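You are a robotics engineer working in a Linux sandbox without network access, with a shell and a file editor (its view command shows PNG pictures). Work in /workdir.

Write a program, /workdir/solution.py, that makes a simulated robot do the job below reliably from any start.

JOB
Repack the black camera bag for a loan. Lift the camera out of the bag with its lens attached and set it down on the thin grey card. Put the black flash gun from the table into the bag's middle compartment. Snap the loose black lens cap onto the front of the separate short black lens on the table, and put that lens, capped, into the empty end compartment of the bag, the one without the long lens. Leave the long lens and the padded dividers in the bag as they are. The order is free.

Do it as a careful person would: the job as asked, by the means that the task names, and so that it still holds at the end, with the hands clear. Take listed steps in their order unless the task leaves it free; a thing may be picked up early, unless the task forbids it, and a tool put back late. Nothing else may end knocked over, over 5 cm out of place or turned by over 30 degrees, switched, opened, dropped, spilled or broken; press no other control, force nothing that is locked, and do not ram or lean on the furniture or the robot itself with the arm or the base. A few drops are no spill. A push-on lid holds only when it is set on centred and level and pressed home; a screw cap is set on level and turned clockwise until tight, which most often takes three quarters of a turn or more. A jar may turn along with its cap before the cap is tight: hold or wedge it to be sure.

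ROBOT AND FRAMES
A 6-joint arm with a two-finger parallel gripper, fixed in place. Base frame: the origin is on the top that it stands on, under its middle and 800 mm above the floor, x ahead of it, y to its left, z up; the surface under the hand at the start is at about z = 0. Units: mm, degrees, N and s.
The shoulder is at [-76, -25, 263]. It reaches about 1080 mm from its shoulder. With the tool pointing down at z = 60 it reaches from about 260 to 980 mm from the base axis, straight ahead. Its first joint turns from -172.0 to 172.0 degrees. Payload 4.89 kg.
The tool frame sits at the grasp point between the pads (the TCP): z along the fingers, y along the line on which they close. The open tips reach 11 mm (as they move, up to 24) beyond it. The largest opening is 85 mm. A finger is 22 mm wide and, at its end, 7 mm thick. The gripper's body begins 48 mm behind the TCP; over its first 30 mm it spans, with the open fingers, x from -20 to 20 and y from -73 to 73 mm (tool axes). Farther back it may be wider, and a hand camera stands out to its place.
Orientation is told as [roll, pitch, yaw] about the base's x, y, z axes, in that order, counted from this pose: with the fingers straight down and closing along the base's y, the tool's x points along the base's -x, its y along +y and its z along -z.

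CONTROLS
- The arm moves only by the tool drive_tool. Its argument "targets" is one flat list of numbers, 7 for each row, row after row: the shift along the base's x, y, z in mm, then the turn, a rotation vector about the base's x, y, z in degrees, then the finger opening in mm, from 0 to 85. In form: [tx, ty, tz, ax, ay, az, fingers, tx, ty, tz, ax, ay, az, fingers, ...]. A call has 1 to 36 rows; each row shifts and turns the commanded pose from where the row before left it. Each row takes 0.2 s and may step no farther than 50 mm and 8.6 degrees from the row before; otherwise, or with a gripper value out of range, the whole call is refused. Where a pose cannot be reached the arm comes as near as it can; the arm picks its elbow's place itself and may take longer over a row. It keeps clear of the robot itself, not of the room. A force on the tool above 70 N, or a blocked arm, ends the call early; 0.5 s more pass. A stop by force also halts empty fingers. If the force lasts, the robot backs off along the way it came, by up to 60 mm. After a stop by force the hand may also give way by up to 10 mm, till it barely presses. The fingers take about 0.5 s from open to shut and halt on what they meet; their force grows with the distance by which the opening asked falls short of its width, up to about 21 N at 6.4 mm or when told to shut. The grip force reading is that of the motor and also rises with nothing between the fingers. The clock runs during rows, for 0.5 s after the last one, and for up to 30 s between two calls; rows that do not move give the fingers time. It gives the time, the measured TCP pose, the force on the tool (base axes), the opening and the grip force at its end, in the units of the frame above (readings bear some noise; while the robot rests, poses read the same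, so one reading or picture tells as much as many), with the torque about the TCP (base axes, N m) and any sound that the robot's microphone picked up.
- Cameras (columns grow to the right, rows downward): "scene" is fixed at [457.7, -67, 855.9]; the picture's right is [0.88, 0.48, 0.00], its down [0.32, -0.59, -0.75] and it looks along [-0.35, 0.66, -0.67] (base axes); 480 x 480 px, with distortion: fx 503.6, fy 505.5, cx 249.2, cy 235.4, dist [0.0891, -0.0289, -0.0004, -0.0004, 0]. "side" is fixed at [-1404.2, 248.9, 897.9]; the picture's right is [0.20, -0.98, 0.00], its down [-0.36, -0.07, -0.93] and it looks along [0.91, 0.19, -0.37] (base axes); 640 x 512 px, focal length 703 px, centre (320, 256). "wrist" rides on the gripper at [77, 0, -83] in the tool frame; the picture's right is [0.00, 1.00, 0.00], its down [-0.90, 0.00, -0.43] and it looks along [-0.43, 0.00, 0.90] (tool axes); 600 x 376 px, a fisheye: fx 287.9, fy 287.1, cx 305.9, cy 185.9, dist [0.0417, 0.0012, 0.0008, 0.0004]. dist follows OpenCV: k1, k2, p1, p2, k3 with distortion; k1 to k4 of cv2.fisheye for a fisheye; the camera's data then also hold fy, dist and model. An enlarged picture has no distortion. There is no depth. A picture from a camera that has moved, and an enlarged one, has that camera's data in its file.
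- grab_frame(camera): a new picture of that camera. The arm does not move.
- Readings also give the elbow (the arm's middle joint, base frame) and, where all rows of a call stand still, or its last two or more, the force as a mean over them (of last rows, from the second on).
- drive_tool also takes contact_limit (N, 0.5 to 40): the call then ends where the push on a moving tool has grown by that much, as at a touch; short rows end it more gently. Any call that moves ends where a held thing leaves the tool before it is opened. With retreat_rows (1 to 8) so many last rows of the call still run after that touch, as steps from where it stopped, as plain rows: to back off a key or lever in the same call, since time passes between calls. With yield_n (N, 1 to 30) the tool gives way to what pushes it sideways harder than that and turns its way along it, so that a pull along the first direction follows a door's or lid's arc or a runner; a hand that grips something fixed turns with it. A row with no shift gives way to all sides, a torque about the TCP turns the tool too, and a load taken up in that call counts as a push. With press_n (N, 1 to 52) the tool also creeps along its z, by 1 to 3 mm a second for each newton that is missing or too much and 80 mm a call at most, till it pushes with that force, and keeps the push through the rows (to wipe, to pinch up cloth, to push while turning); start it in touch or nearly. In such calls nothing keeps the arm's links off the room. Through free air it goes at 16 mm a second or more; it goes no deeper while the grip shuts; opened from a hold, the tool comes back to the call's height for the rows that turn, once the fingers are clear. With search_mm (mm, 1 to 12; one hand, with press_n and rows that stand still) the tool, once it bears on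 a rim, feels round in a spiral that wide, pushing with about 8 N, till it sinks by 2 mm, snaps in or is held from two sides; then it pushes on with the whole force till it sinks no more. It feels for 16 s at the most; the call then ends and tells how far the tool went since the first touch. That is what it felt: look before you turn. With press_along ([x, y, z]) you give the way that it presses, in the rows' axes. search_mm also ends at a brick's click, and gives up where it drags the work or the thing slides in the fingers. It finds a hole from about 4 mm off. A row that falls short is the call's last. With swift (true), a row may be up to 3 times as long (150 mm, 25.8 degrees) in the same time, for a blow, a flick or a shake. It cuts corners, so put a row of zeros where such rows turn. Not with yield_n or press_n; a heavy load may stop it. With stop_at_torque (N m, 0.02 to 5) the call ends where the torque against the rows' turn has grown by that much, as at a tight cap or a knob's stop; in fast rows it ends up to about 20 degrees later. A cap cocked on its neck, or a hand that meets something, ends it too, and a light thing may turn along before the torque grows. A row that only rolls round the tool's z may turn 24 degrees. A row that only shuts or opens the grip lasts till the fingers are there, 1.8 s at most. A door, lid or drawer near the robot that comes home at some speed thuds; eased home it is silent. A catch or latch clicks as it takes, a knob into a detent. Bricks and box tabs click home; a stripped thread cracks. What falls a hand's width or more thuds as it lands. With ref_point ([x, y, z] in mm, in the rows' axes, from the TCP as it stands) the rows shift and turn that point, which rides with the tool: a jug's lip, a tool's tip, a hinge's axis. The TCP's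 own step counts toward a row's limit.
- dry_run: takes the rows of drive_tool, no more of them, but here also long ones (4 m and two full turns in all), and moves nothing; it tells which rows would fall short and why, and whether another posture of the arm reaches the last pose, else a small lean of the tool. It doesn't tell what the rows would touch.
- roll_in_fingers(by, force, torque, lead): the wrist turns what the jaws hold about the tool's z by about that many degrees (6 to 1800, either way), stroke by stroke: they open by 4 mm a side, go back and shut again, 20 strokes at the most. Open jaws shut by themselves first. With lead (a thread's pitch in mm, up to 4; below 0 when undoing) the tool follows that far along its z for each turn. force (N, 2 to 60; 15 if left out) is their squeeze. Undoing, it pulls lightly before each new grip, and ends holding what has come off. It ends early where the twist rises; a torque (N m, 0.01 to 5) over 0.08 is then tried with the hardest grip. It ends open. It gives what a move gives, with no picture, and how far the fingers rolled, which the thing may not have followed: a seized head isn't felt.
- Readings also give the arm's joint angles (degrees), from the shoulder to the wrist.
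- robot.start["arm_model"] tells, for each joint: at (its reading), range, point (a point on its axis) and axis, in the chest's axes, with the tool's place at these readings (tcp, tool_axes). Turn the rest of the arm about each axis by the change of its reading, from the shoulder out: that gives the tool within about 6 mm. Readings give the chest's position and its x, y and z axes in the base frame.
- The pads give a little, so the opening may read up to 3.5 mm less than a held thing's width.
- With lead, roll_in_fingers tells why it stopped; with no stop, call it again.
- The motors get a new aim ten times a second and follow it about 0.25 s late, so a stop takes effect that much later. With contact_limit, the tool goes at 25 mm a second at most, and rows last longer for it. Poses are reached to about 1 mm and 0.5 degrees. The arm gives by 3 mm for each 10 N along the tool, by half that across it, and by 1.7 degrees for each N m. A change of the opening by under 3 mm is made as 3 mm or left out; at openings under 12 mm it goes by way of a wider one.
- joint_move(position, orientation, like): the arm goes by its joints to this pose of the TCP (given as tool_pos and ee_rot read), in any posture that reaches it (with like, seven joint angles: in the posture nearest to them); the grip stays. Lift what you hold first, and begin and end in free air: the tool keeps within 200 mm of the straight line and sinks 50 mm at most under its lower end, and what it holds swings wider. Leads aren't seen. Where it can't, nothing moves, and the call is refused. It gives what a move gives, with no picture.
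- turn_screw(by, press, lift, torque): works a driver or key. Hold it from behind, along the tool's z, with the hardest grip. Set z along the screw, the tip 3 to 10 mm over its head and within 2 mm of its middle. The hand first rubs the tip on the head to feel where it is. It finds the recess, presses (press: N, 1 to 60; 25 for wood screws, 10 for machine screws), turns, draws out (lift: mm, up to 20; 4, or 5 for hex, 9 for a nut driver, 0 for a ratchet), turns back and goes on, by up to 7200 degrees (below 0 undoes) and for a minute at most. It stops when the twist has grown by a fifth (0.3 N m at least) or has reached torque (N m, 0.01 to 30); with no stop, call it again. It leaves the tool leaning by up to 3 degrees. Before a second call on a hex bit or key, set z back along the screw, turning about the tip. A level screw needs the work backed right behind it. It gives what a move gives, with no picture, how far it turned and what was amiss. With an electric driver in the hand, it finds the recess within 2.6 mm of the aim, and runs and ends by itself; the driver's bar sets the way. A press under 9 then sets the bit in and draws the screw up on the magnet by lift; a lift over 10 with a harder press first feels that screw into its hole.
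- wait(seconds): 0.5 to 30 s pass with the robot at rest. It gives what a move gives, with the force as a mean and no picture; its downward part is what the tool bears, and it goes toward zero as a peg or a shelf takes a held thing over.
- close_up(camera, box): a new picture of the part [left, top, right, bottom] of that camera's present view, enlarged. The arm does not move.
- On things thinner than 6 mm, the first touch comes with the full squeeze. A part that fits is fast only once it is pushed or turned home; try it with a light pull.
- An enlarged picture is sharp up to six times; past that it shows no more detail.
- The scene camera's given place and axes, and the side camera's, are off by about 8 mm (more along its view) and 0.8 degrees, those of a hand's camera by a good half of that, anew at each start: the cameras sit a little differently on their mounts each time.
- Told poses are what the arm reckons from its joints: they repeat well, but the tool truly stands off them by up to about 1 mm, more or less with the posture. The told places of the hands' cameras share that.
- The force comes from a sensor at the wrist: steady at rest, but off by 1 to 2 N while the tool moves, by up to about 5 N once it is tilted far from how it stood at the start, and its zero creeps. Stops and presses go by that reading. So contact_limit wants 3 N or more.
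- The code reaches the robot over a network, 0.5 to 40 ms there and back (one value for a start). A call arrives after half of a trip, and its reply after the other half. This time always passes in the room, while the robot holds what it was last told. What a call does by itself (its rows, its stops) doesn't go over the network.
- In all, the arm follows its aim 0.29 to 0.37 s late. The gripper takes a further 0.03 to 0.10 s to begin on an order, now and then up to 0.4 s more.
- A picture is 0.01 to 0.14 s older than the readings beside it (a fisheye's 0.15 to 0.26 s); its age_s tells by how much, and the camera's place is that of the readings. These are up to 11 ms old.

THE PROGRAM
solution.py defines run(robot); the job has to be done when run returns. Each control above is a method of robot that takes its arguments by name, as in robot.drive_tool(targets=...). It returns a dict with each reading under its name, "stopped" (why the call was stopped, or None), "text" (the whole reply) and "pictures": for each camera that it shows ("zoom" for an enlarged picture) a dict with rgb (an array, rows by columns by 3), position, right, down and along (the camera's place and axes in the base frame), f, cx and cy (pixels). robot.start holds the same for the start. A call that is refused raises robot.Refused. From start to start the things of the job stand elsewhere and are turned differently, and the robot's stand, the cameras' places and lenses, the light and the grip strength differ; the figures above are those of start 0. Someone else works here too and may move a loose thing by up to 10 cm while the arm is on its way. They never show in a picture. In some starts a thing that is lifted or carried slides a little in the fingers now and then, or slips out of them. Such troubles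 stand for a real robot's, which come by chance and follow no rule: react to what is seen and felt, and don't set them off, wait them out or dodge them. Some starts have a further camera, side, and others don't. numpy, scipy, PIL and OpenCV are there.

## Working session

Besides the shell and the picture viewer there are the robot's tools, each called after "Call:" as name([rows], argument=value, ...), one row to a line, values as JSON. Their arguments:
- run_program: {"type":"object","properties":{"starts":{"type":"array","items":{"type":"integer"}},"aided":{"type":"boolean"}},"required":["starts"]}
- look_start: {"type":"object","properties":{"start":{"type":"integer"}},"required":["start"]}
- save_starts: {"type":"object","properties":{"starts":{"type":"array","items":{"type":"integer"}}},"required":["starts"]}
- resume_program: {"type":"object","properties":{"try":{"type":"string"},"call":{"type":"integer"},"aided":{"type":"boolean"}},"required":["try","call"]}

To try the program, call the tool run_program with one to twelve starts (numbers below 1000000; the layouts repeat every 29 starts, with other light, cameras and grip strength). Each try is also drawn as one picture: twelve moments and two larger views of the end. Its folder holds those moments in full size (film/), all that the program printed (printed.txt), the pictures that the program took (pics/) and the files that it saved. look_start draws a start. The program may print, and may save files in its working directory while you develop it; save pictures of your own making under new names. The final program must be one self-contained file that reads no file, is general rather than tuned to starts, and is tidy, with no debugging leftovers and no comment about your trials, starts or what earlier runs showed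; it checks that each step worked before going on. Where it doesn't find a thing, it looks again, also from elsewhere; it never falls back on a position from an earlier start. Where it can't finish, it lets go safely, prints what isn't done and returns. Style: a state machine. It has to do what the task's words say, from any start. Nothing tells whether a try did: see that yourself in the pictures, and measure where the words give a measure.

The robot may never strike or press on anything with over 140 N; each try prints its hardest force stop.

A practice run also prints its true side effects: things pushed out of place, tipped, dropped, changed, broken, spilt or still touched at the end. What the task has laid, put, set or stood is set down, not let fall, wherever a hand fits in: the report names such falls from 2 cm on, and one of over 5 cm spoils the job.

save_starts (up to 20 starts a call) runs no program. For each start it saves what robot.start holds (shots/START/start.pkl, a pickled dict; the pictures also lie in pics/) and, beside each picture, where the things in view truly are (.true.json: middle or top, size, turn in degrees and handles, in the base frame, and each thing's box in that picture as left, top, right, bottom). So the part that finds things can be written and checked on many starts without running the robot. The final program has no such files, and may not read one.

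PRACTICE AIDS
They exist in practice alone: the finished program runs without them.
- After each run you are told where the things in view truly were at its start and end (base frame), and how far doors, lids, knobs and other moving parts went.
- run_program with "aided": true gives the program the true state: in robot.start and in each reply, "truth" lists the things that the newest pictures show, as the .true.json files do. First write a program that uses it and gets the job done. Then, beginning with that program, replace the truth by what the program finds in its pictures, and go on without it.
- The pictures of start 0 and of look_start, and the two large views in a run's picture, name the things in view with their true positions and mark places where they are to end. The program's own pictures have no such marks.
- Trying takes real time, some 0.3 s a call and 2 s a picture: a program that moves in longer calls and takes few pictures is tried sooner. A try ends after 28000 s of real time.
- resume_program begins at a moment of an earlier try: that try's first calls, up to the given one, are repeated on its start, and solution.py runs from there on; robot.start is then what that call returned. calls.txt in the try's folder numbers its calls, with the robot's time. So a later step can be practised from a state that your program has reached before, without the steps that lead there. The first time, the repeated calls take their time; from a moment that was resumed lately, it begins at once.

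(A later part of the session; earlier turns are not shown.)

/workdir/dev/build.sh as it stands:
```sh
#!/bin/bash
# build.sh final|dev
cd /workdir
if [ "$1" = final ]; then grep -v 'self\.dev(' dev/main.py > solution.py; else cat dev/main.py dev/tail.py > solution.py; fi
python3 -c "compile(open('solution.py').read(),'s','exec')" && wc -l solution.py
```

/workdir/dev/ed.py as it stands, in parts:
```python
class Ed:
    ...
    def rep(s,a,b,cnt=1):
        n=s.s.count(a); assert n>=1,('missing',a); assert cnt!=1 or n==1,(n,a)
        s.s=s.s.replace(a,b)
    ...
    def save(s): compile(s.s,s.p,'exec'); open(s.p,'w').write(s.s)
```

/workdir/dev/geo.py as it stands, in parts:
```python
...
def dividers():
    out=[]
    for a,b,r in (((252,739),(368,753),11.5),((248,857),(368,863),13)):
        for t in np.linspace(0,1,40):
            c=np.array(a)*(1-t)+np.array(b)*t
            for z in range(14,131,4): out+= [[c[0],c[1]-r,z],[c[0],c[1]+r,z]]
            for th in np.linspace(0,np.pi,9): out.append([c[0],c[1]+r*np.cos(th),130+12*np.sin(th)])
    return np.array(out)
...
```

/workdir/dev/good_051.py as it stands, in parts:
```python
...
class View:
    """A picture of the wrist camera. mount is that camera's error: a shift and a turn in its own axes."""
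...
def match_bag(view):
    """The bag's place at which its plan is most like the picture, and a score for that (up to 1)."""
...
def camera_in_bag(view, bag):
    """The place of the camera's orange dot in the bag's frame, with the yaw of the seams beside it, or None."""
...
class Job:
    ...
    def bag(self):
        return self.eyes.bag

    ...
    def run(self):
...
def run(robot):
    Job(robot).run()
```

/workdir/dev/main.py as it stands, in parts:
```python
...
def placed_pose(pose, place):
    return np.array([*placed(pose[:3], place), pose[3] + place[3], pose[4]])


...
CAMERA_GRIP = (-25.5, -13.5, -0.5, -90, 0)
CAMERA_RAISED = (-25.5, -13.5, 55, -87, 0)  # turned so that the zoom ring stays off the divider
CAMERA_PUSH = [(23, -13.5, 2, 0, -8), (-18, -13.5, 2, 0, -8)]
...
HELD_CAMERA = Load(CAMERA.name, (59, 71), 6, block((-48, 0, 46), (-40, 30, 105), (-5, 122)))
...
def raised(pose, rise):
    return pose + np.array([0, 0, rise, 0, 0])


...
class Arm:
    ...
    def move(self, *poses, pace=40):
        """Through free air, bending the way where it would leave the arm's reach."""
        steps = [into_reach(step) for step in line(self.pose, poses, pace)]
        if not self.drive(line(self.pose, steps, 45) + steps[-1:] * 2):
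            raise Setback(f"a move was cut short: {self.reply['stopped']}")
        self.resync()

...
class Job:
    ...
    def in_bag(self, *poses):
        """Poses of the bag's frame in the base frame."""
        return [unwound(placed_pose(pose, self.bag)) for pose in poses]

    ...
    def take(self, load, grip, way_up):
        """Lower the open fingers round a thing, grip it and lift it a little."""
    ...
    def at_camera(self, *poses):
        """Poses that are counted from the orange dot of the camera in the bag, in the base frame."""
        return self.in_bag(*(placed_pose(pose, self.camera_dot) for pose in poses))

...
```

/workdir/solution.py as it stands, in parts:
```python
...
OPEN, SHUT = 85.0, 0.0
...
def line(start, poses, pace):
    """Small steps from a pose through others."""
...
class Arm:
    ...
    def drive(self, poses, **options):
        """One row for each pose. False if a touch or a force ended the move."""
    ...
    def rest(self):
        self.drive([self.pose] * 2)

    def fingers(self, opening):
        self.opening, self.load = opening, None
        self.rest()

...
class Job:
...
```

```bash
cd /workdir && cat > dev/tyaw.py <<'E'
import sys, json, glob, os, importlib.util, types
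import numpy as np
from PIL import Image
spec = importlib.util.spec_from_file_location('S', 'dev/good_051.py'); S = importlib.util.module_from_spec(spec); sys.modules['S']=S; spec.loader.exec_module(S)
def load(f):
    p = json.load(open(f[:-4]+'.json')); p['rgb'] = np.array(Image.open(f).convert('RGB')); return p
def view(p, base):
    ax = np.column_stack([base[k] for k in ('right','down','along')])
    cam = np.array([[0,1,0],[-0.903,0,-0.43],[-0.43,0,0.903]]).T
    tool = ax @ cam.T
    arm = types.SimpleNamespace(gap=85., load=None, tool=tool, tcp=np.array(base['position'])-tool@S.WRIST_CAMERA)
    return S.View(p, np.zeros(6), arm), tool
def one(run):
    fs = sorted(glob.glob(run+'/pics/*.png')); out=[]
    for i,f in enumerate(fs):
        if 'zoom' in f:
            z = load(f)
            if not 1050 < z['f'] < 1400 : continue
            w = load(fs[i-1]); v,_ = view(w,w); bag,sc = S.match_bag(v)
            d = S.camera_in_bag(view(z,w)[0], bag)
            out.append(f'{run[5:]} {os.path.basename(f)} f {z["f"]:.0f} bag {bag.round(1)} dot {None if d is None else d.round(1)}')
    return out
if __name__ == '__main__':
    from multiprocessing import Pool
    runs = sorted(glob.glob('runs/051_*')+glob.glob('runs/055_*'))
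    for o in Pool(4).map(one, runs): print('\n'.join(o))
E
python3 dev/tyaw.py
```

```text
051_start3030 080_zoom.png f 1156 bag [ 858.4 -309.     0.   270.2] dot [-13.   13.  133.   -2.9]
051_start3031 080_zoom.png f 1156 bag [3.117e+02 8.085e+02 0.000e+00 3.000e-01] dot [-13.2  13.4 133.   -2.3]
051_start3032 076_zoom.png f 1158 bag [3.095e+02 8.571e+02 0.000e+00 2.000e-01] dot [-14.1  13.2 133.   -3.1]
051_start3033 077_zoom.png f 1158 bag [825.7 382.4   0.  314.6] dot [-13.5  13.5 133.   -3.1]
051_start3034 098_zoom.png f 1155 bag [822.  388.2   0.  315. ] dot [-13.8  13.3 133.   -3.2]
051_start3034 113_zoom.png f 1158 bag [822.4 387.8   0.  315.2] dot [-13.   17.1 133.   -2.1]
051_start3034 128_zoom.png f 1156 bag [822.8 387.8   0.  315.2] dot [ 18.4  20.7 133.   12.9]
051_start3034 143_zoom.png f 1154 bag [822.2 387.8   0.  315.3] dot [-11.8  14.1 133.   14.3]
051_start3035 271_zoom.png f 1159 bag [3.073e+02 8.025e+02 0.000e+00 4.000e-01] dot [-13.6  13.5 133.   -3.8]
051_start3036 082_zoom.png f 1155 bag [828.3 384.4   0.  314.9] dot [-14.9  13.5 133.   -1.2]
051_start3037 095_zoom.png f 1159 bag [786.9 349.2   0.  315.4] dot [-13.4  13.4 133.   -3.1]
051_start3038 079_zoom.png f 1154 bag [824.3 390.6   0.  315.4] dot [-13.8  13.2 133.   -4.5]
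051_start3039 095_zoom.png f 1157 bag [3.075e+02 8.058e+02 0.000e+00 6.000e-01] dot [-13.1  13.4 133.   -3.2]
051_start3040 078_zoom.png f 1154 bag [795.5 350.6   0.  314.7] dot [-13.9  13.2 133.   -3.3]
051_start3041 080_zoom.png f 1161 bag [792.7 348.5   0.  315.6] dot [-13.   13.4 133.   -2.5]
051_start3041 096_zoom.png f 1159 bag [792.9 348.2   0.  315.5] dot [-11.   19.8 133.    5.8]
055_start3042 079_zoom.png f 1156 bag [825.  387.4   0.  315.1] dot [-14.1  13.4 133.   -2.9]
055_start3043 081_zoom.png f 1157 bag [822.8 387.    0.  315. ] dot [-14.   13.4 133.   -2.1]
055_start3044 077_zoom.png f 1161 bag [786.8 347.9   0.  314.8] dot [-14.1  13.5 133.   -3.4]
055_start3045 075_zoom.png f 1158 bag [3.104e+02 8.034e+02 0.000e+00 8.000e-01] dot [-12.2  13.3 133.   -2.6]
055_start3046 128_zoom.png f 1161 bag [823.2 385.5   0.  315.3] dot [-13.1  13.4 133.   -2.6]
055_start3047 077_zoom.png f 1159 bag [ 3.129e+02  8.013e+02  0.000e+00 -3.000e-01] dot [-15.5  13.4 133.   -2.3]
055_start3048 080_zoom.png f 1160 bag [818.9 386.6   0.  315.5] dot [-13.2  13.2 133.   -3.3]
055_start3049 075_zoom.png f 1155 bag [3.097e+02 8.074e+02 0.000e+00 8.000e-01] dot [-13.   13.1 133.   -2.9]
055_start3050 077_zoom.png f 1155 bag [825.6 388.4   0.  315.5] dot [-12.3  13.  133.   -3.9]
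055_start3051 096_zoom.png f 1156 bag [ 3.082e+02  8.037e+02  0.000e+00 -2.000e-01] dot [-16.7  12.8 133.   -2.8]
055_start3052 078_zoom.png f 1154 bag [787.  352.6   0.  315.2] dot [-13.5  13.3 133.   -3.2]
055_start3053 080_zoom.png f 1159 bag [ 3.065e+02  8.014e+02  0.000e+00 -2.000e-01] dot [-13.9  13.2 133.   -3. ]
```

```bash
cd /workdir && cat > dev/s_lift.py <<'E'


def show(job, tag):
    r = job.arm.reply
    t = {x['name']: x for x in job.robot.grab_frame(camera='wrist').get('truth', [])}
    def g(n):
        x = t.get(n)
        return None if x is None else (x.get('middle'), *[v for k, v in x.items() if k.startswith('turned_to') or k in ('turned to', 'at')])
    print(tag, r['tool_pos'], r['ee_rot'], r['opening'], 'F', r['contact_force'], 'T', r['torque'], g('zoom ring'), g('card door'), g('mode dial'))
    return t


def run(robot):
    job = Job(robot)
    arm = job.arm
    arm.opening = 77
    arm.rest()
    t = show(job, 'open')
    for n in ('zoom ring', 'right padded divider', 'left padded divider', 'reflex camera'):
        print(t.get(n))
    grip = arm.pose.copy()
    arm.fingers(SHUT)
    show(job, 'shut')
    for dz, dy, dyaw in PLAN:
        arm.drive(line(arm.pose, [grip + np.r_[0, dy, dz, dyaw, 0]], 10))
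        arm.rest()
        show(job, (dz, dy, dyaw))
E
(head -n -3 dev/good_051.py; cat dev/s_lift.py; echo "PLAN=[(5,0,0),(5,0,2),(5,0,4),(5,3,4),(5,6,4),(5,9,4),(5,12,4),(5,6,6),(5,6,8),(5,6,10),(5,4,4),(30,4,4),(60,4,4),(90,4,4),(130,4,4)]") > solution.py; tail -32 solution.py | head -12
```

```text
                state = self.recover(state)
        undone = [part.words for part in PARTS if part not in self.done]
        print('Not done: ' + '; '.join(undone) if undone else 'The bag is repacked.')



def show(job, tag):
    r = job.arm.reply
    t = {x['name']: x for x in job.robot.grab_frame(camera='wrist').get('truth', [])}
    def g(n):
        x = t.get(n)
        return None if x is None else (x.get('middle'), *[v for k, v in x.items() if k.startswith('turned_to') or k in ('turned to', 'at')])
```

Call:
resume_program(try="055_start3051", call=79, aided=true)

```text
start 3051: the program ran to its end; ended at 186 s after 49 calls; force stops 0; side effects: camera is still touched; picture: runs/059_start3051/film.png
truly, at the start (base frame, mm): reflex camera middle [267.0, 805.0, 74.0], turned -139.0 degrees; grey card middle [49.0, 536.0, 1.0], turned -57.0 degrees; flash gun middle [2.0, 917.0, 30.0], turned -56.0 degrees; fixed telephoto lens middle [218.0, 387.0, 42.0], turned 3.0 degrees; zip pull middle [341.0, 593.0, 231.0], turned -84.0 degrees; zip pull middle [212.0, 620.0, 60.0], turned -169.0 degrees
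truly, at the end (base frame, mm): reflex camera middle [267.0, 810.0, 198.0], turned -144.0 degrees; grey card middle [49.0, 536.0, 1.0], turned -57.0 degrees; flash gun middle [2.0, 917.0, 30.0], turned -56.0 degrees; middle bag compartment top [310.0, 811.0, 11.0], turned -90.0 degrees; fixed telephoto lens middle [327.0, 692.0, 53.0], turned 9.0 degrees; card door middle [244.0, 802.0, 261.0], turned to 0.0 degrees (shut 0.0, open 120.0); camera power switch middle [290.0, 832.0, 242.0], turned to 0.0 degrees (shut 0.0, open 35.0); shutter button middle [288.0, 835.0, 242.0], slid to -0.0 (shut 0.0, open 2.0); mode dial middle [252.0, 836.0, 227.0], turned to -0.0 degrees (shut 0.0, open 180.0); standard zoom lens middle [324.0, 805.0, 186.0], turned -144.0 degrees; zoom ring middle [329.0, 805.0, 186.0], turned to 0.1 degrees (shut 0.0, open 70.0); camera bag middle [335.0, 819.0, 138.0]; tablet strap middle [422.0, 813.0, 196.0], its own corners [[389.0, 825.0, 127.0], [393.0, 780.0, 127.0], [450.0, 801.0, 259.0], [460.0, 843.0, 268.0]], 57% lying open; zoom sleeve middle [267.0, 914.0, 101.0], slid to -0.5 (shut 0.0, open -30.0); left padded divider middle [320.0, 872.0, 76.0], turned -90.0 degrees; right divider tab middle [238.0, 753.0, 75.0], turned to -0.0 degrees (shut -70.0, open 70.0)
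truly, parts that move: card door turns from 0 (shut) to 120 (open) degrees: -0 at the start, -0 to -0 on the way, 0 at the end; camera power switch turns from 0 (shut) to 35 (open) degrees: 0 at the start, 0 to 0 on the way, 0 at the end; mode dial turns from 0 (shut) to 180 (open) degrees: 0 at the start, 0 to 0 on the way, -0 at the end; right divider tab turns from -70 (shut) to 70 (open) degrees: 0 at the start, -1.1 to 0 on the way, -0 at the end; zoom ring turns from 0 (shut) to 70 (open) degrees: 0 at the start, 0 to 0.1 on the way, 0.1 at the end; focus ring turns from 0 (shut) to 150 (open) degrees: 0 at the start, 0 to 0.3 on the way, 0.1 at the end; fixed telephoto aperture ring turns from 0 (shut) to 45 (open) degrees: 0 at the start, 0 to 0 on the way, 0 at the end; flash lock wheel turns from 0 (shut) to 120 (open) degrees: 0 at the start, 0 to 0 on the way, 0 at the end
, 'moves': 'turns', 'axis': [1.0, 0.0, 0.0], 'pivot': [329.0, 799.0, 60.0], 'now': 0.0, 'shut_open': [0.0, 70.0]}
{'name': 'right padded divider', 'centre': [324.0, 758.0, 77.0], 'size': [49.0, 128.0, 152.0], 'yaw': -90.0, 'tilt': 90, 'foot_top_z': [13.0, 141.0]}
{'name': 'left padded divider', 'centre': [320.0, 872.0, 76.0], 'size': [43.0, 128.0, 160.0], 'yaw': -90.0, 'tilt': 90, 'foot_top_z': [12.0, 141.0]}
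{'name': 'reflex camera', 'centre': [267.0, 805.0, 72.0], 'size': [123.0, 84.0, 70.0], 'yaw': -141.0, 'tilt': 90, 'foot_top_z': [10.0, 133.0]}
shut [270.0, 806.5, 133.1] [0.2, -0.1, -93.5] 66.1 F [0.1, -0.3, 3.0] T [-0.04, 0.08, 0.06] (None,) (None,) (None,)
(5, 0, 0) [270.0, 806.6, 135.2] [0.0, 0.0, -93.6] 65.5 F [0.6, 0.3, -6.7] T [0.01, 0.17, 0.0] (None,) (None,) (None,)
(5, 0, 2) [269.7, 806.5, 135.3] [0.2, 0.1, -91.6] 65.5 F [0.2, 0.3, -6.5] T [-0.03, 0.1, -0.01] (None,) (None,) (None,)
(5, 0, 4) [270.2, 806.6, 137.6] [0.2, 0.2, -89.5] 64.8 F [0.4, 0.5, 0.3] T [0.17, -0.02, -0.03] (None,) (None,) (None,)
(5, 3, 4) [270.2, 808.2, 137.8] [0.2, -0.4, -89.6] 64.8 F [-0.2, -3.2, 1.1] T [-0.2, 0.02, -0.07] (None,) (None,) (None,)
(5, 6, 4) [270.1, 811.3, 138.0] [0.1, -0.3, -89.5] 64.8 F [-0.4, -3.5, 1.0] T [-0.23, -0.01, -0.01] (None,) (None,) (None,)
(5, 9, 4) [270.5, 813.9, 138.1] [0.2, -0.4, -89.4] 64.8 F [0.0, -4.5, 1.6] T [-0.25, 0.02, 0.07] (None,) (None,) (None,)
(5, 12, 4) [270.1, 816.5, 138.3] [0.3, -0.5, -89.4] 64.8 F [0.6, -6.7, 3.6] T [-0.31, -0.09, 0.11] (None,) (None,) (None,)
(5, 6, 6) [270.1, 812.5, 138.0] [0.5, 0.2, -87.8] 64.8 F [0.7, -1.3, -0.1] T [0.02, 0.01, 0.0] (None,) (None,) (None,)
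(5, 6, 8) [270.8, 812.3, 137.9] [0.3, 0.3, -85.8] 64.8 F [2.2, -1.5, 0.2] T [-0.02, -0.14, -0.05] (None,) (None,) (None,)
(5, 6, 10) [270.6, 812.6, 138.1] [0.5, 0.0, -83.8] 64.8 F [2.9, -0.9, -0.5] T [0.11, -0.07, -0.08] (None,) (None,) (None,)
(5, 4, 4) [270.1, 810.4, 138.0] [-0.3, 0.0, -89.5] 64.8 F [-1.7, -1.1, 0.5] T [0.02, 0.25, 0.09] (None,) (None,) (None,)
(30, 4, 4) [269.9, 810.2, 162.3] [-0.1, -0.2, -89.6] 64.8 F [-0.3, -0.8, -7.7] T [-0.04, 0.04, -0.02] (None,) (None,) (None,)
(60, 4, 4) [270.0, 810.0, 192.3] [0.0, -0.2, -89.6] 64.8 F [0.1, -0.8, -7.6] T [-0.04, 0.09, 0.0] (None,) (None,) (None,)
(90, 4, 4) [269.9, 810.3, 222.3] [-0.1, -0.1, -89.6] 64.8 F [-0.1, 0.1, -7.1] T [0.01, 0.06, -0.01] (None,) (None,) (None,)
(130, 4, 4) [269.8, 810.4, 262.2] [-0.1, -0.1, -89.6] 64.8 F [0.0, 0.0, -7.3] T [0.02, 0.1, -0.01] (None,) (None,) (None,)
```

```bash
cd /workdir && cp dev/good_051.py solution.py && cat runs/$(ls runs | tail -1)/printed.txt | cut -c1-330
```

```text
open [269.9, 806.4, 132.9] [-0.1, -0.1, -93.8] 76.6 F [0.5, 0.2, 0.2] T [-0.05, 0.09, 0.0] (None,) (None,) (None,)
{'name': 'zoom ring', 'centre': [329.0, 799.0, 60.0], 'moves': 'turns', 'axis': [1.0, 0.0, 0.0], 'pivot': [329.0, 799.0, 60.0], 'now': 0.0, 'shut_open': [0.0, 70.0]}
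{'name': 'right padded divider', 'centre': [324.0, 758.0, 77.0], 'size': [49.0, 128.0, 152.0], 'yaw': -90.0, 'tilt': 90, 'foot_top_z': [13.0, 141.0]}
{'name': 'left padded divider', 'centre': [320.0, 872.0, 76.0], 'size': [43.0, 128.0, 160.0], 'yaw': -90.0, 'tilt': 90, 'foot_top_z': [12.0, 141.0]}
{'name': 'reflex camera', 'centre': [267.0, 805.0, 72.0], 'size': [123.0, 84.0, 70.0], 'yaw': -141.0, 'tilt': 90, 'foot_top_z': [10.0, 133.0]}
shut [270.0, 806.5, 133.1] [0.2, -0.1, -93.5] 66.1 F [0.1, -0.3, 3.0] T [-0.04, 0.08, 0.06] (None,) (None,) (None,)
(5, 0, 0) [270.0, 806.6, 135.2] [0.0, 0.0, -93.6] 65.5 F [0.6, 0.3, -6.7] T [0.01, 0.17, 0.0] (None,) (None,) (None,)
(5, 0, 2) [269.7, 806.5, 135.3] [0.2, 0.1, -91.6] 65.5 F [0.2, 0.3, -6.5] T [-0.03, 0.1, -0.01] (None,) (None,) (None,)
(5, 0, 4) [270.2, 806.6, 137.6] [0.2, 0.2, -89.5] 64.8 F [0.4, 0.5, 0.3] T [0.17, -0.02, -0.03] (None,) (None,) (None,)
(5, 3, 4) [270.2, 808.2, 137.8] [0.2, -0.4, -89.6] 64.8 F [-0.2, -3.2, 1.1] T [-0.2, 0.02, -0.07] (None,) (None,) (None,)
(5, 6, 4) [270.1, 811.3, 138.0] [0.1, -0.3, -89.5] 64.8 F [-0.4, -3.5, 1.0] T [-0.23, -0.01, -0.01] (None,) (None,) (None,)
(5, 9, 4) [270.5, 813.9, 138.1] [0.2, -0.4, -89.4] 64.8 F [0.0, -4.5, 1.6] T [-0.25, 0.02, 0.07] (None,) (None,) (None,)
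(5, 12, 4) [270.1, 816.5, 138.3] [0.3, -0.5, -89.4] 64.8 F [0.6, -6.7, 3.6] T [-0.31, -0.09, 0.11] (None,) (None,) (None,)
(5, 6, 6) [270.1, 812.5, 138.0] [0.5, 0.2, -87.8] 64.8 F [0.7, -1.3, -0.1] T [0.02, 0.01, 0.0] (None,) (None,) (None,)
(5, 6, 8) [270.8, 812.3, 137.9] [0.3, 0.3, -85.8] 64.8 F [2.2, -1.5, 0.2] T [-0.02, -0.14, -0.05] (None,) (None,) (None,)
(5, 6, 10) [270.6, 812.6, 138.1] [0.5, 0.0, -83.8] 64.8 F [2.9, -0.9, -0.5] T [0.11, -0.07, -0.08] (None,) (None,) (None,)
(5, 4, 4) [270.1, 810.4, 138.0] [-0.3, 0.0, -89.5] 64.8 F [-1.7, -1.1, 0.5] T [0.02, 0.25, 0.09] (None,) (None,) (None,)
(30, 4, 4) [269.9, 810.2, 162.3] [-0.1, -0.2, -89.6] 64.8 F [-0.3, -0.8, -7.7] T [-0.04, 0.04, -0.02] (None,) (None,) (None,)
(60, 4, 4) [270.0, 810.0, 192.3] [0.0, -0.2, -89.6] 64.8 F [0.1, -0.8, -7.6] T [-0.04, 0.09, 0.0] (None,) (None,) (None,)
(90, 4, 4) [269.9, 810.3, 222.3] [-0.1, -0.1, -89.6] 64.8 F [-0.1, 0.1, -7.1] T [0.01, 0.06, -0.01] (None,) (None,) (None,)
(130, 4, 4) [269.8, 810.4, 262.2] [-0.1, -0.1, -89.6] 64.8 F [0.0, 0.0, -7.3] T [0.02, 0.1, -0.01] (None,) (None,) (None,)
```

```bash
cd /workdir && cat > dev/s_lift.py <<'E'


def run(robot):
    job = Job(robot)
    arm = job.arm
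    arm.opening = 77
    arm.rest()
    grip = arm.pose.copy()
    arm.fingers(SHUT)
    for dz in (18, 45, 75, 105):
        out = []
        for dy, dyaw in ((4, 4), (7, 4), (10, 4), (13, 4), (16, 4), (4, 4), (1, 4), (-2, 4), (-5, 4), (4, 4), (4, 8), (4, 4)):
            arm.drive(line(arm.pose, [grip + np.r_[0, dy, dz, dyaw, 0]], 10))
            arm.rest()
            r = arm.reply
            out.append(f"{dy},{dyaw}: {r['contact_force'][1]:.1f}/{r['torque'][2]:.2f}")
        print(dz, r['contact_force'][2], ' | '.join(out))
E
(head -n -3 dev/good_051.py; cat dev/s_lift.py) > solution.py
```

```text
(no output)
```

Call:
resume_program(try="055_start3051", call=79)

```text
start 3051: the program ran to its end; ended at 252 s after 98 calls; force stops 0; side effects: camera is still touched; picture: runs/060_start3051/film.png
truly, at the start (base frame, mm): reflex camera middle [267.0, 805.0, 74.0], turned -139.0 degrees; grey card middle [49.0, 536.0, 1.0], turned -57.0 degrees; flash gun middle [2.0, 917.0, 30.0], turned -56.0 degrees; fixed telephoto lens middle [218.0, 387.0, 42.0], turned 3.0 degrees; zip pull middle [341.0, 593.0, 231.0], turned -84.0 degrees; zip pull middle [212.0, 620.0, 60.0], turned -169.0 degrees
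truly, at the end (base frame, mm): reflex camera middle [268.0, 812.0, 173.0], turned 87.0 degrees; grey card middle [49.0, 536.0, 1.0], turned -57.0 degrees; flash gun middle [2.0, 917.0, 30.0], turned -56.0 degrees; middle bag compartment top [310.0, 812.0, 11.0], turned -90.0 degrees; card door middle [245.0, 802.0, 236.0], turned to -0.0 degrees (shut 0.0, open 120.0); camera power switch middle [290.0, 832.0, 219.0], turned to -0.0 degrees (shut 0.0, open 35.0); shutter button middle [289.0, 835.0, 219.0], slid to -0.0 (shut 0.0, open 2.0); mode dial middle [253.0, 836.0, 203.0], turned to 0.0 degrees (shut 0.0, open 180.0); standard zoom lens middle [325.0, 807.0, 162.0], turned 87.0 degrees; zoom ring middle [330.0, 807.0, 162.0], turned to 0.0 degrees (shut 0.0, open 70.0); camera bag middle [335.0, 820.0, 138.0]; tablet strap middle [422.0, 813.0, 196.0], its own corners [[389.0, 825.0, 127.0], [393.0, 780.0, 127.0], [449.0, 802.0, 259.0], [460.0, 843.0, 268.0]], 57% lying open; zoom sleeve middle [267.0, 914.0, 101.0], slid to -1.3 (shut 0.0, open -30.0); left padded divider middle [320.0, 873.0, 77.0], turned -90.0 degrees; right divider tab middle [238.0, 754.0, 75.0], turned to -0.0 degrees (shut -70.0, open 70.0); right padded divider middle [324.0, 760.0, 77.0], turned -90.0 degrees
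truly, parts that move: card door turns from 0 (shut) to 120 (open) degrees: -0 at the start, -0 to -0 on the way, -0 at the end; camera power switch turns from 0 (shut) to 35 (open) degrees: 0 at the start, 0 to 0 on the way, -0 at the end; shutter button slides from 0 (shut) to 2 (open) mm: -0 at the start, -0 to -0 on the way, -0 at the end; mode dial turns from 0 (shut) to 180 (open) degrees: 0 at the start, 0 to 0 on the way, 0 at the end; right divider tab turns from -70 (shut) to 70 (open) degrees: 0 at the start, -2.1 to 0 on the way, -0 at the end; right divider front hook tape turns from -25 (shut) to 25 (open) degrees: -0 at the start, -0 to 1.7 on the way, 0 at the end; left divider tab turns from -70 (shut) to 70 (open) degrees: 1.4 at the start, -1.7 to 4 on the way, 0.6 at the end; zoom ring turns from 0 (shut) to 70 (open) degrees: 0 at the start, 0 to 0.1 on the way, 0 at the end
18 -7.9 4,4: -0.7/0.01 | 7,4: -2.6/0.04 | 10,4: -3.6/0.05 | 13,4: -4.9/0.09 | 16,4: -5.9/0.10 | 4,4: 1.6/0.05 | 1,4: 1.7/0.12 | -2,4: 2.5/0.12 | -5,4: 1.4/0.09 | 4,4: -2.7/0.05 | 4,8: -0.9/-0.01 | 4,4: -2.6/0.03
45 -7.0 4,4: -1.4/-0.01 | 7,4: -3.6/0.02 | 10,4: -4.5/0.08 | 13,4: -6.6/0.04 | 16,4: -6.8/0.07 | 4,4: 2.6/0.12 | 1,4: 1.9/0.09 | -2,4: 2.9/0.15 | -5,4: 2.5/0.17 | 4,4: -2.5/0.07 | 4,8: -1.2/-0.01 | 4,4: -1.6/0.01
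75 -7.5 4,4: -0.6/-0.03 | 7,4: -2.2/-0.01 | 10,4: -2.8/0.00 | 13,4: -4.4/0.02 | 16,4: -4.5/0.02 | 4,4: 1.6/0.09 | 1,4: 2.4/0.12 | -2,4: 2.8/0.17 | -5,4: 2.5/0.18 | 4,4: -1.4/0.01 | 4,8: -1.4/0.00 | 4,4: -1.2/-0.01
105 -6.2 4,4: -0.2/-0.02 | 7,4: 0.2/-0.01 | 10,4: -0.2/-0.01 | 13,4: -0.3/0.01 | 16,4: -0.4/-0.01 | 4,4: 0.2/-0.01 | 1,4: 0.2/-0.02 | -2,4: 0.2/-0.02 | -5,4: 0.1/0.00 | 4,4: 0.1/-0.01 | 4,8: -0.4/0.00 | 4,4: -0.1/-0.01
```

```bash
cd /workdir && cp dev/good_051.py solution.py && cat runs/$(ls runs | tail -1)/printed.txt | cut -c1-330
```

```text
18 -7.9 4,4: -0.7/0.01 | 7,4: -2.6/0.04 | 10,4: -3.6/0.05 | 13,4: -4.9/0.09 | 16,4: -5.9/0.10 | 4,4: 1.6/0.05 | 1,4: 1.7/0.12 | -2,4: 2.5/0.12 | -5,4: 1.4/0.09 | 4,4: -2.7/0.05 | 4,8: -0.9/-0.01 | 4,4: -2.6/0.03
45 -7.0 4,4: -1.4/-0.01 | 7,4: -3.6/0.02 | 10,4: -4.5/0.08 | 13,4: -6.6/0.04 | 16,4: -6.8/0.07 | 4,4: 2.6/0.12 | 1,4: 1.9/0.09 | -2,4: 2.9/0.15 | -5,4: 2.5/0.17 | 4,4: -2.5/0.07 | 4,8: -1.2/-0.01 | 4,4: -1.6/0.01
75 -7.5 4,4: -0.6/-0.03 | 7,4: -2.2/-0.01 | 10,4: -2.8/0.00 | 13,4: -4.4/0.02 | 16,4: -4.5/0.02 | 4,4: 1.6/0.09 | 1,4: 2.4/0.12 | -2,4: 2.8/0.17 | -5,4: 2.5/0.18 | 4,4: -1.4/0.01 | 4,8: -1.4/0.00 | 4,4: -1.2/-0.01
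105 -6.2 4,4: -0.2/-0.02 | 7,4: 0.2/-0.01 | 10,4: -0.2/-0.01 | 13,4: -0.3/0.01 | 16,4: -0.4/-0.01 | 4,4: 0.2/-0.01 | 1,4: 0.2/-0.02 | -2,4: 0.2/-0.02 | -5,4: 0.1/0.00 | 4,4: 0.1/-0.01 | 4,8: -0.4/0.00 | 4,4: -0.1/-0.01
```

```bash
cd /workdir && cat > dev/s_lift.py <<'E'


def run(robot):
    job = Job(robot)
    arm = job.arm
    arm.opening = 77
    arm.rest()
    grip = arm.pose.copy()
    arm.fingers(SHUT)
    for dz in (18, 45, 75):
        out = []
        for dy, dyaw in ((1, 7), (1, 10), (1, 13), (1, 16), (1, 19), (1, 13), (1, 7), (1, 4), (1, 1), (1, -2), (1, 7)):
            arm.drive(line(arm.pose, [grip + np.r_[0, dy, dz, dyaw, 0]], 10))
            arm.rest()
            r = arm.reply
            out.append(f"{dyaw}: {r['contact_force'][0]:.1f}/{r['contact_force'][1]:.1f}/{r['torque'][2]:.2f}")
        print(dz, r['contact_force'][2], ' | '.join(out))
E
(head -n -3 dev/good_051.py; cat dev/s_lift.py) > solution.py
```

```text
(no output)
```

Call:
resume_program(try="055_start3051", call=79)

```text
start 3051: the program ran to its end; ended at 224 s after 68 calls; force stops 0; side effects: camera is still touched; picture: runs/061_start3051/film.png
truly, at the start (base frame, mm): reflex camera middle [267.0, 805.0, 74.0], turned -139.0 degrees; grey card middle [49.0, 536.0, 1.0], turned -57.0 degrees; flash gun middle [2.0, 917.0, 30.0], turned -56.0 degrees; fixed telephoto lens middle [218.0, 387.0, 42.0], turned 3.0 degrees; zip pull middle [341.0, 593.0, 231.0], turned -84.0 degrees; zip pull middle [212.0, 620.0, 60.0], turned -169.0 degrees
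truly, at the end (base frame, mm): reflex camera middle [268.0, 808.0, 146.0], turned 51.0 degrees; grey card middle [49.0, 536.0, 1.0], turned -57.0 degrees; flash gun middle [2.0, 917.0, 30.0], turned -56.0 degrees; middle bag compartment top [310.0, 811.0, 11.0], turned -90.0 degrees; card door middle [245.0, 799.0, 209.0], turned to -0.0 degrees (shut 0.0, open 120.0); camera power switch middle [289.0, 831.0, 191.0], turned to 0.0 degrees (shut 0.0, open 35.0); shutter button middle [287.0, 834.0, 191.0], slid to -0.0 (shut 0.0, open 2.0); mode dial middle [251.0, 833.0, 175.0], turned to -0.0 degrees (shut 0.0, open 180.0); standard zoom lens middle [325.0, 806.0, 135.0], turned 52.0 degrees; zoom ring middle [330.0, 806.0, 135.0], turned to 0.0 degrees (shut 0.0, open 70.0); camera bag middle [335.0, 819.0, 137.0]; right divider tab middle [239.0, 752.0, 75.0], turned to -0.1 degrees (shut -70.0, open 70.0); left padded divider middle [320.0, 871.0, 76.0], turned -90.0 degrees; right padded divider middle [324.0, 758.0, 77.0], turned -90.0 degrees; zoom sleeve middle [267.0, 913.0, 101.0], slid to -0.6 (shut 0.0, open -30.0); left divider tab middle [233.0, 869.0, 74.0], turned to 0.2 degrees (shut -70.0, open 70.0)
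truly, parts that move: card door turns from 0 (shut) to 120 (open) degrees: -0 at the start, -0 to -0 on the way, -0 at the end; camera power switch turns from 0 (shut) to 35 (open) degrees: 0 at the start, 0 to 0 on the way, 0 at the end; shutter button slides from 0 (shut) to 2 (open) mm: -0 at the start, -0 to -0 on the way, -0 at the end; mode dial turns from 0 (shut) to 180 (open) degrees: 0 at the start, 0 to 0 on the way, -0 at the end; right divider tab turns from -70 (shut) to 70 (open) degrees: 0 at the start, -5.3 to 0 on the way, -0.1 at the end; right divider front hook tape turns from -25 (shut) to 25 (open) degrees: -0 at the start, -0 to 4.6 on the way, 0.1 at the end; left divider tab turns from -70 (shut) to 70 (open) degrees: 1.4 at the start, -2 to 3.6 on the way, 0.2 at the end; zoom ring turns from 0 (shut) to 70 (open) degrees: 0 at the start, 0 to 0.2 on the way, 0 at the end
18 -6.5 7: -0.3/0.4/0.00 | 10: -0.3/0.3/-0.02 | 13: 0.1/-0.1/-0.01 | 16: -0.1/0.2/-0.02 | 19: -0.2/0.5/-0.03 | 13: 0.0/0.1/-0.01 | 7: -0.1/0.1/-0.03 | 4: -0.4/0.4/-0.03 | 1: -0.1/0.3/0.03 | -2: -2.1/0.0/0.80 | 7: 0.0/0.3/-0.01
45 -6.9 7: 0.0/-0.3/-0.01 | 10: 0.0/0.1/-0.02 | 13: 0.2/0.1/-0.02 | 16: 0.2/0.4/0.01 | 19: 0.3/-0.6/-0.09 | 13: 0.3/0.1/0.00 | 7: 0.1/-0.2/-0.02 | 4: -0.1/0.0/-0.01 | 1: -1.1/-0.2/0.15 | -2: -2.9/0.9/0.65 | 7: -0.1/0.3/-0.01
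75 -6.8 7: -0.5/-0.1/-0.02 | 10: -0.3/0.2/-0.01 | 13: -0.1/0.5/-0.03 | 16: 0.1/0.3/0.00 | 19: -0.1/-0.2/0.00 | 13: 0.1/0.3/0.01 | 7: -0.1/0.2/-0.01 | 4: 0.0/0.0/-0.02 | 1: -0.1/-0.4/0.03 | -2: -1.0/1.6/0.25 | 7: -0.2/-0.3/-0.01
```

```bash
cd /workdir && cp dev/good_051.py solution.py && cat dev/ed.py && grep -n "CAMERA_RAISED\|CAMERA_WAY_OUT\|at_camera" dev/main.py && sed -n '/def lift_camera/,/return State.SET_CAMERA/p;/    def take/,/pace=10/p' dev/main.py
```

```text
class Ed:
    def __init__(s,p='/workdir/dev/main.py'): s.p=p; s.s=open(p).read()
    def rep(s,a,b,cnt=1):
        n=s.s.count(a); assert n>=1,('missing',a); assert cnt!=1 or n==1,(n,a)
        s.s=s.s.replace(a,b)
    def between(s,a,b,new):
        i=s.s.index(a); j=s.s.index(b,i); s.s=s.s[:i]+new+s.s[j:]
    def save(s): compile(s.s,s.p,'exec'); open(s.p,'w').write(s.s)
189:CAMERA_RAISED = (-25.5, -13.5, 55, -87, 0)  # turned so that the zoom ring stays off the divider
192:CAMERA_WAY_OUT = [(-55, -25, 350, -90, 3), (-75, -45, 368, -90, 3)]
1349:    def at_camera(self, *poses):
1355:        before, back = self.at_camera(*CAMERA_PUSH)
1369:        grip, above = self.at_camera(CAMERA_GRIP, CAMERA_RAISED)
1371:        clear, *way = self.in_bag((-40, y + CAMERA_RAISED[1] + 1, 265, yaw + CAMERA_RAISED[3], 0), *CAMERA_WAY_OUT)
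    def take(self, load, grip, way_up):
        """Lower the open fingers round a thing, grip it and lift it a little."""
        self.way_up = way_up
        if self.arm.feel(grip, force=5) and self.arm.tcp[2] > grip[2] + 5:
            raise Setback(f'the fingers met something beside the {load.name}')
        self.arm.grip(load)
        self.eyes.forget(load.name)
        self.eyes.sought[load.name] = RESTING[load.name]
        self.way_back = [*way_up[::-1], raised(grip, -10)]
        self.arm.move(raised(grip, 30), pace=10)
    def lift_camera(self):
        grip, above = self.at_camera(CAMERA_GRIP, CAMERA_RAISED)
        _, y, _, yaw = self.camera_dot
        clear, *way = self.in_bag((-40, y + CAMERA_RAISED[1] + 1, 265, yaw + CAMERA_RAISED[3], 0), *CAMERA_WAY_OUT)
        self.camera_righted = False
        self.camera_hold = RESTING[CAMERA.name][0], 0, 0, (0, 15, 121)
        self.arm.fingers(77)
        self.way_up = [clear, *way]
        self.arm.move(raised(grip, 135), raised(grip, 40))
        self.take(HELD_CAMERA, grip, [above, clear, *way])
        self.arm.move(above, clear, pace=20)
        return State.SET_CAMERA
```

```bash
cd /workdir && cp dev/main.py dev/main_v5.py && python3 - <<'E'
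import sys; sys.path.insert(0,'dev')
from ed import Ed
e=Ed()
e.rep("CAMERA_RAISED = (-25.5, -13.5, 55, -87, 0)  # turned so that the zoom ring stays off the divider\n","")
e.rep("""# Poses of the hand in the bag's frame.
CAMERA_WAY_OUT = [(-55, -25, 350, -90, 3), (-75, -45, 368, -90, 3)]
""","""# Poses of the hand in the bag's frame. The camera is first turned so that its zoom ring stays off the dividers.
CAMERA_FREED = (2, 143, -84, 0)  # at the x at which it was gripped
CAMERA_WAY_OUT = [(-40, 1.5, 265, -89, 0), (-55, -25, 350, -90, 3), (-75, -45, 368, -90, 3)]
""")
e.rep("""        self.arm.move(raised(grip, 30), pace=10)
""","""        self.arm.move(min(way_up[0], raised(grip, 30), key=lambda pose: pose[2]), pace=10)
""")
e.rep('''    def at_camera(self, *poses):
        """Poses that are counted from the orange dot of the camera in the bag, in the base frame."""
        return self.in_bag(*(placed_pose(pose, self.camera_dot) for pose in poses))

''','')
e.rep("before, back = self.at_camera(*CAMERA_PUSH)","before, back = self.in_bag(*(placed_pose(pose, self.camera_dot) for pose in CAMERA_PUSH))")
e.rep("""        grip, above = self.at_camera(CAMERA_GRIP, CAMERA_RAISED)
        _, y, _, yaw = self.camera_dot
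        clear, *way = self.in_bag((-40, y + CAMERA_RAISED[1] + 1, 265, yaw + CAMERA_RAISED[3], 0), *CAMERA_WAY_OUT)
""","""        hold = placed_pose(CAMERA_GRIP, self.camera_dot)
        grip, freed, *way = self.in_bag(hold, (hold[0], *CAMERA_FREED), *CAMERA_WAY_OUT)
""")
e.rep("        self.way_up = [clear, *way]\n","        self.way_up = way\n")
e.rep("""        self.take(HELD_CAMERA, grip, [above, clear, *way])
        self.arm.move(above, clear, pace=20)
""","""        self.take(HELD_CAMERA, grip, [freed, *way])
        self.arm.move(way[0], pace=20)
""")
e.save()
E
bash dev/build.sh final && diff dev/good_051.py solution.py; awk 'length>120' solution.py; python3 -m pyflakes solution.py 2>&1 | head
```

```text
1503 solution.py
189d188
< CAMERA_RAISED = (-25.5, -13.5, 55, -87, 0)  # turned so that the zoom ring stays off the divider
191,192c190,192
< # Poses of the hand in the bag's frame.
< CAMERA_WAY_OUT = [(-55, -25, 350, -90, 3), (-75, -45, 368, -90, 3)]
---
> # Poses of the hand in the bag's frame. The camera is first turned so that its zoom ring stays off the dividers.
> CAMERA_FREED = (2, 143, -84, 0)  # at the x at which it was gripped
> CAMERA_WAY_OUT = [(-40, 1.5, 265, -89, 0), (-55, -25, 350, -90, 3), (-75, -45, 368, -90, 3)]
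1007c1007
<         self.arm.move(raised(grip, 30), pace=10)
---
>         self.arm.move(min(way_up[0], raised(grip, 30), key=lambda pose: pose[2]), pace=10)
1344,1347d1343
<     def at_camera(self, *poses):
<         """Poses that are counted from the orange dot of the camera in the bag, in the base frame."""
<         return self.in_bag(*(placed_pose(pose, self.camera_dot) for pose in poses))
< 
1350c1346
<         before, back = self.at_camera(*CAMERA_PUSH)
---
>         before, back = self.in_bag(*(placed_pose(pose, self.camera_dot) for pose in CAMERA_PUSH))
1364,1366c1360,1361
<         grip, above = self.at_camera(CAMERA_GRIP, CAMERA_RAISED)
<         _, y, _, yaw = self.camera_dot
<         clear, *way = self.in_bag((-40, y + CAMERA_RAISED[1] + 1, 265, yaw + CAMERA_RAISED[3], 0), *CAMERA_WAY_OUT)
---
>         hold = placed_pose(CAMERA_GRIP, self.camera_dot)
>         grip, freed, *way = self.in_bag(hold, (hold[0], *CAMERA_FREED), *CAMERA_WAY_OUT)
1370c1365
<         self.way_up = [clear, *way]
---
>         self.way_up = way
1372,1373c1367,1368
<         self.take(HELD_CAMERA, grip, [above, clear, *way])
<         self.arm.move(above, clear, pace=20)
---
>         self.take(HELD_CAMERA, grip, [freed, *way])
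>         self.arm.move(way[0], pace=20)
python3.13: No module named pyflakes
```

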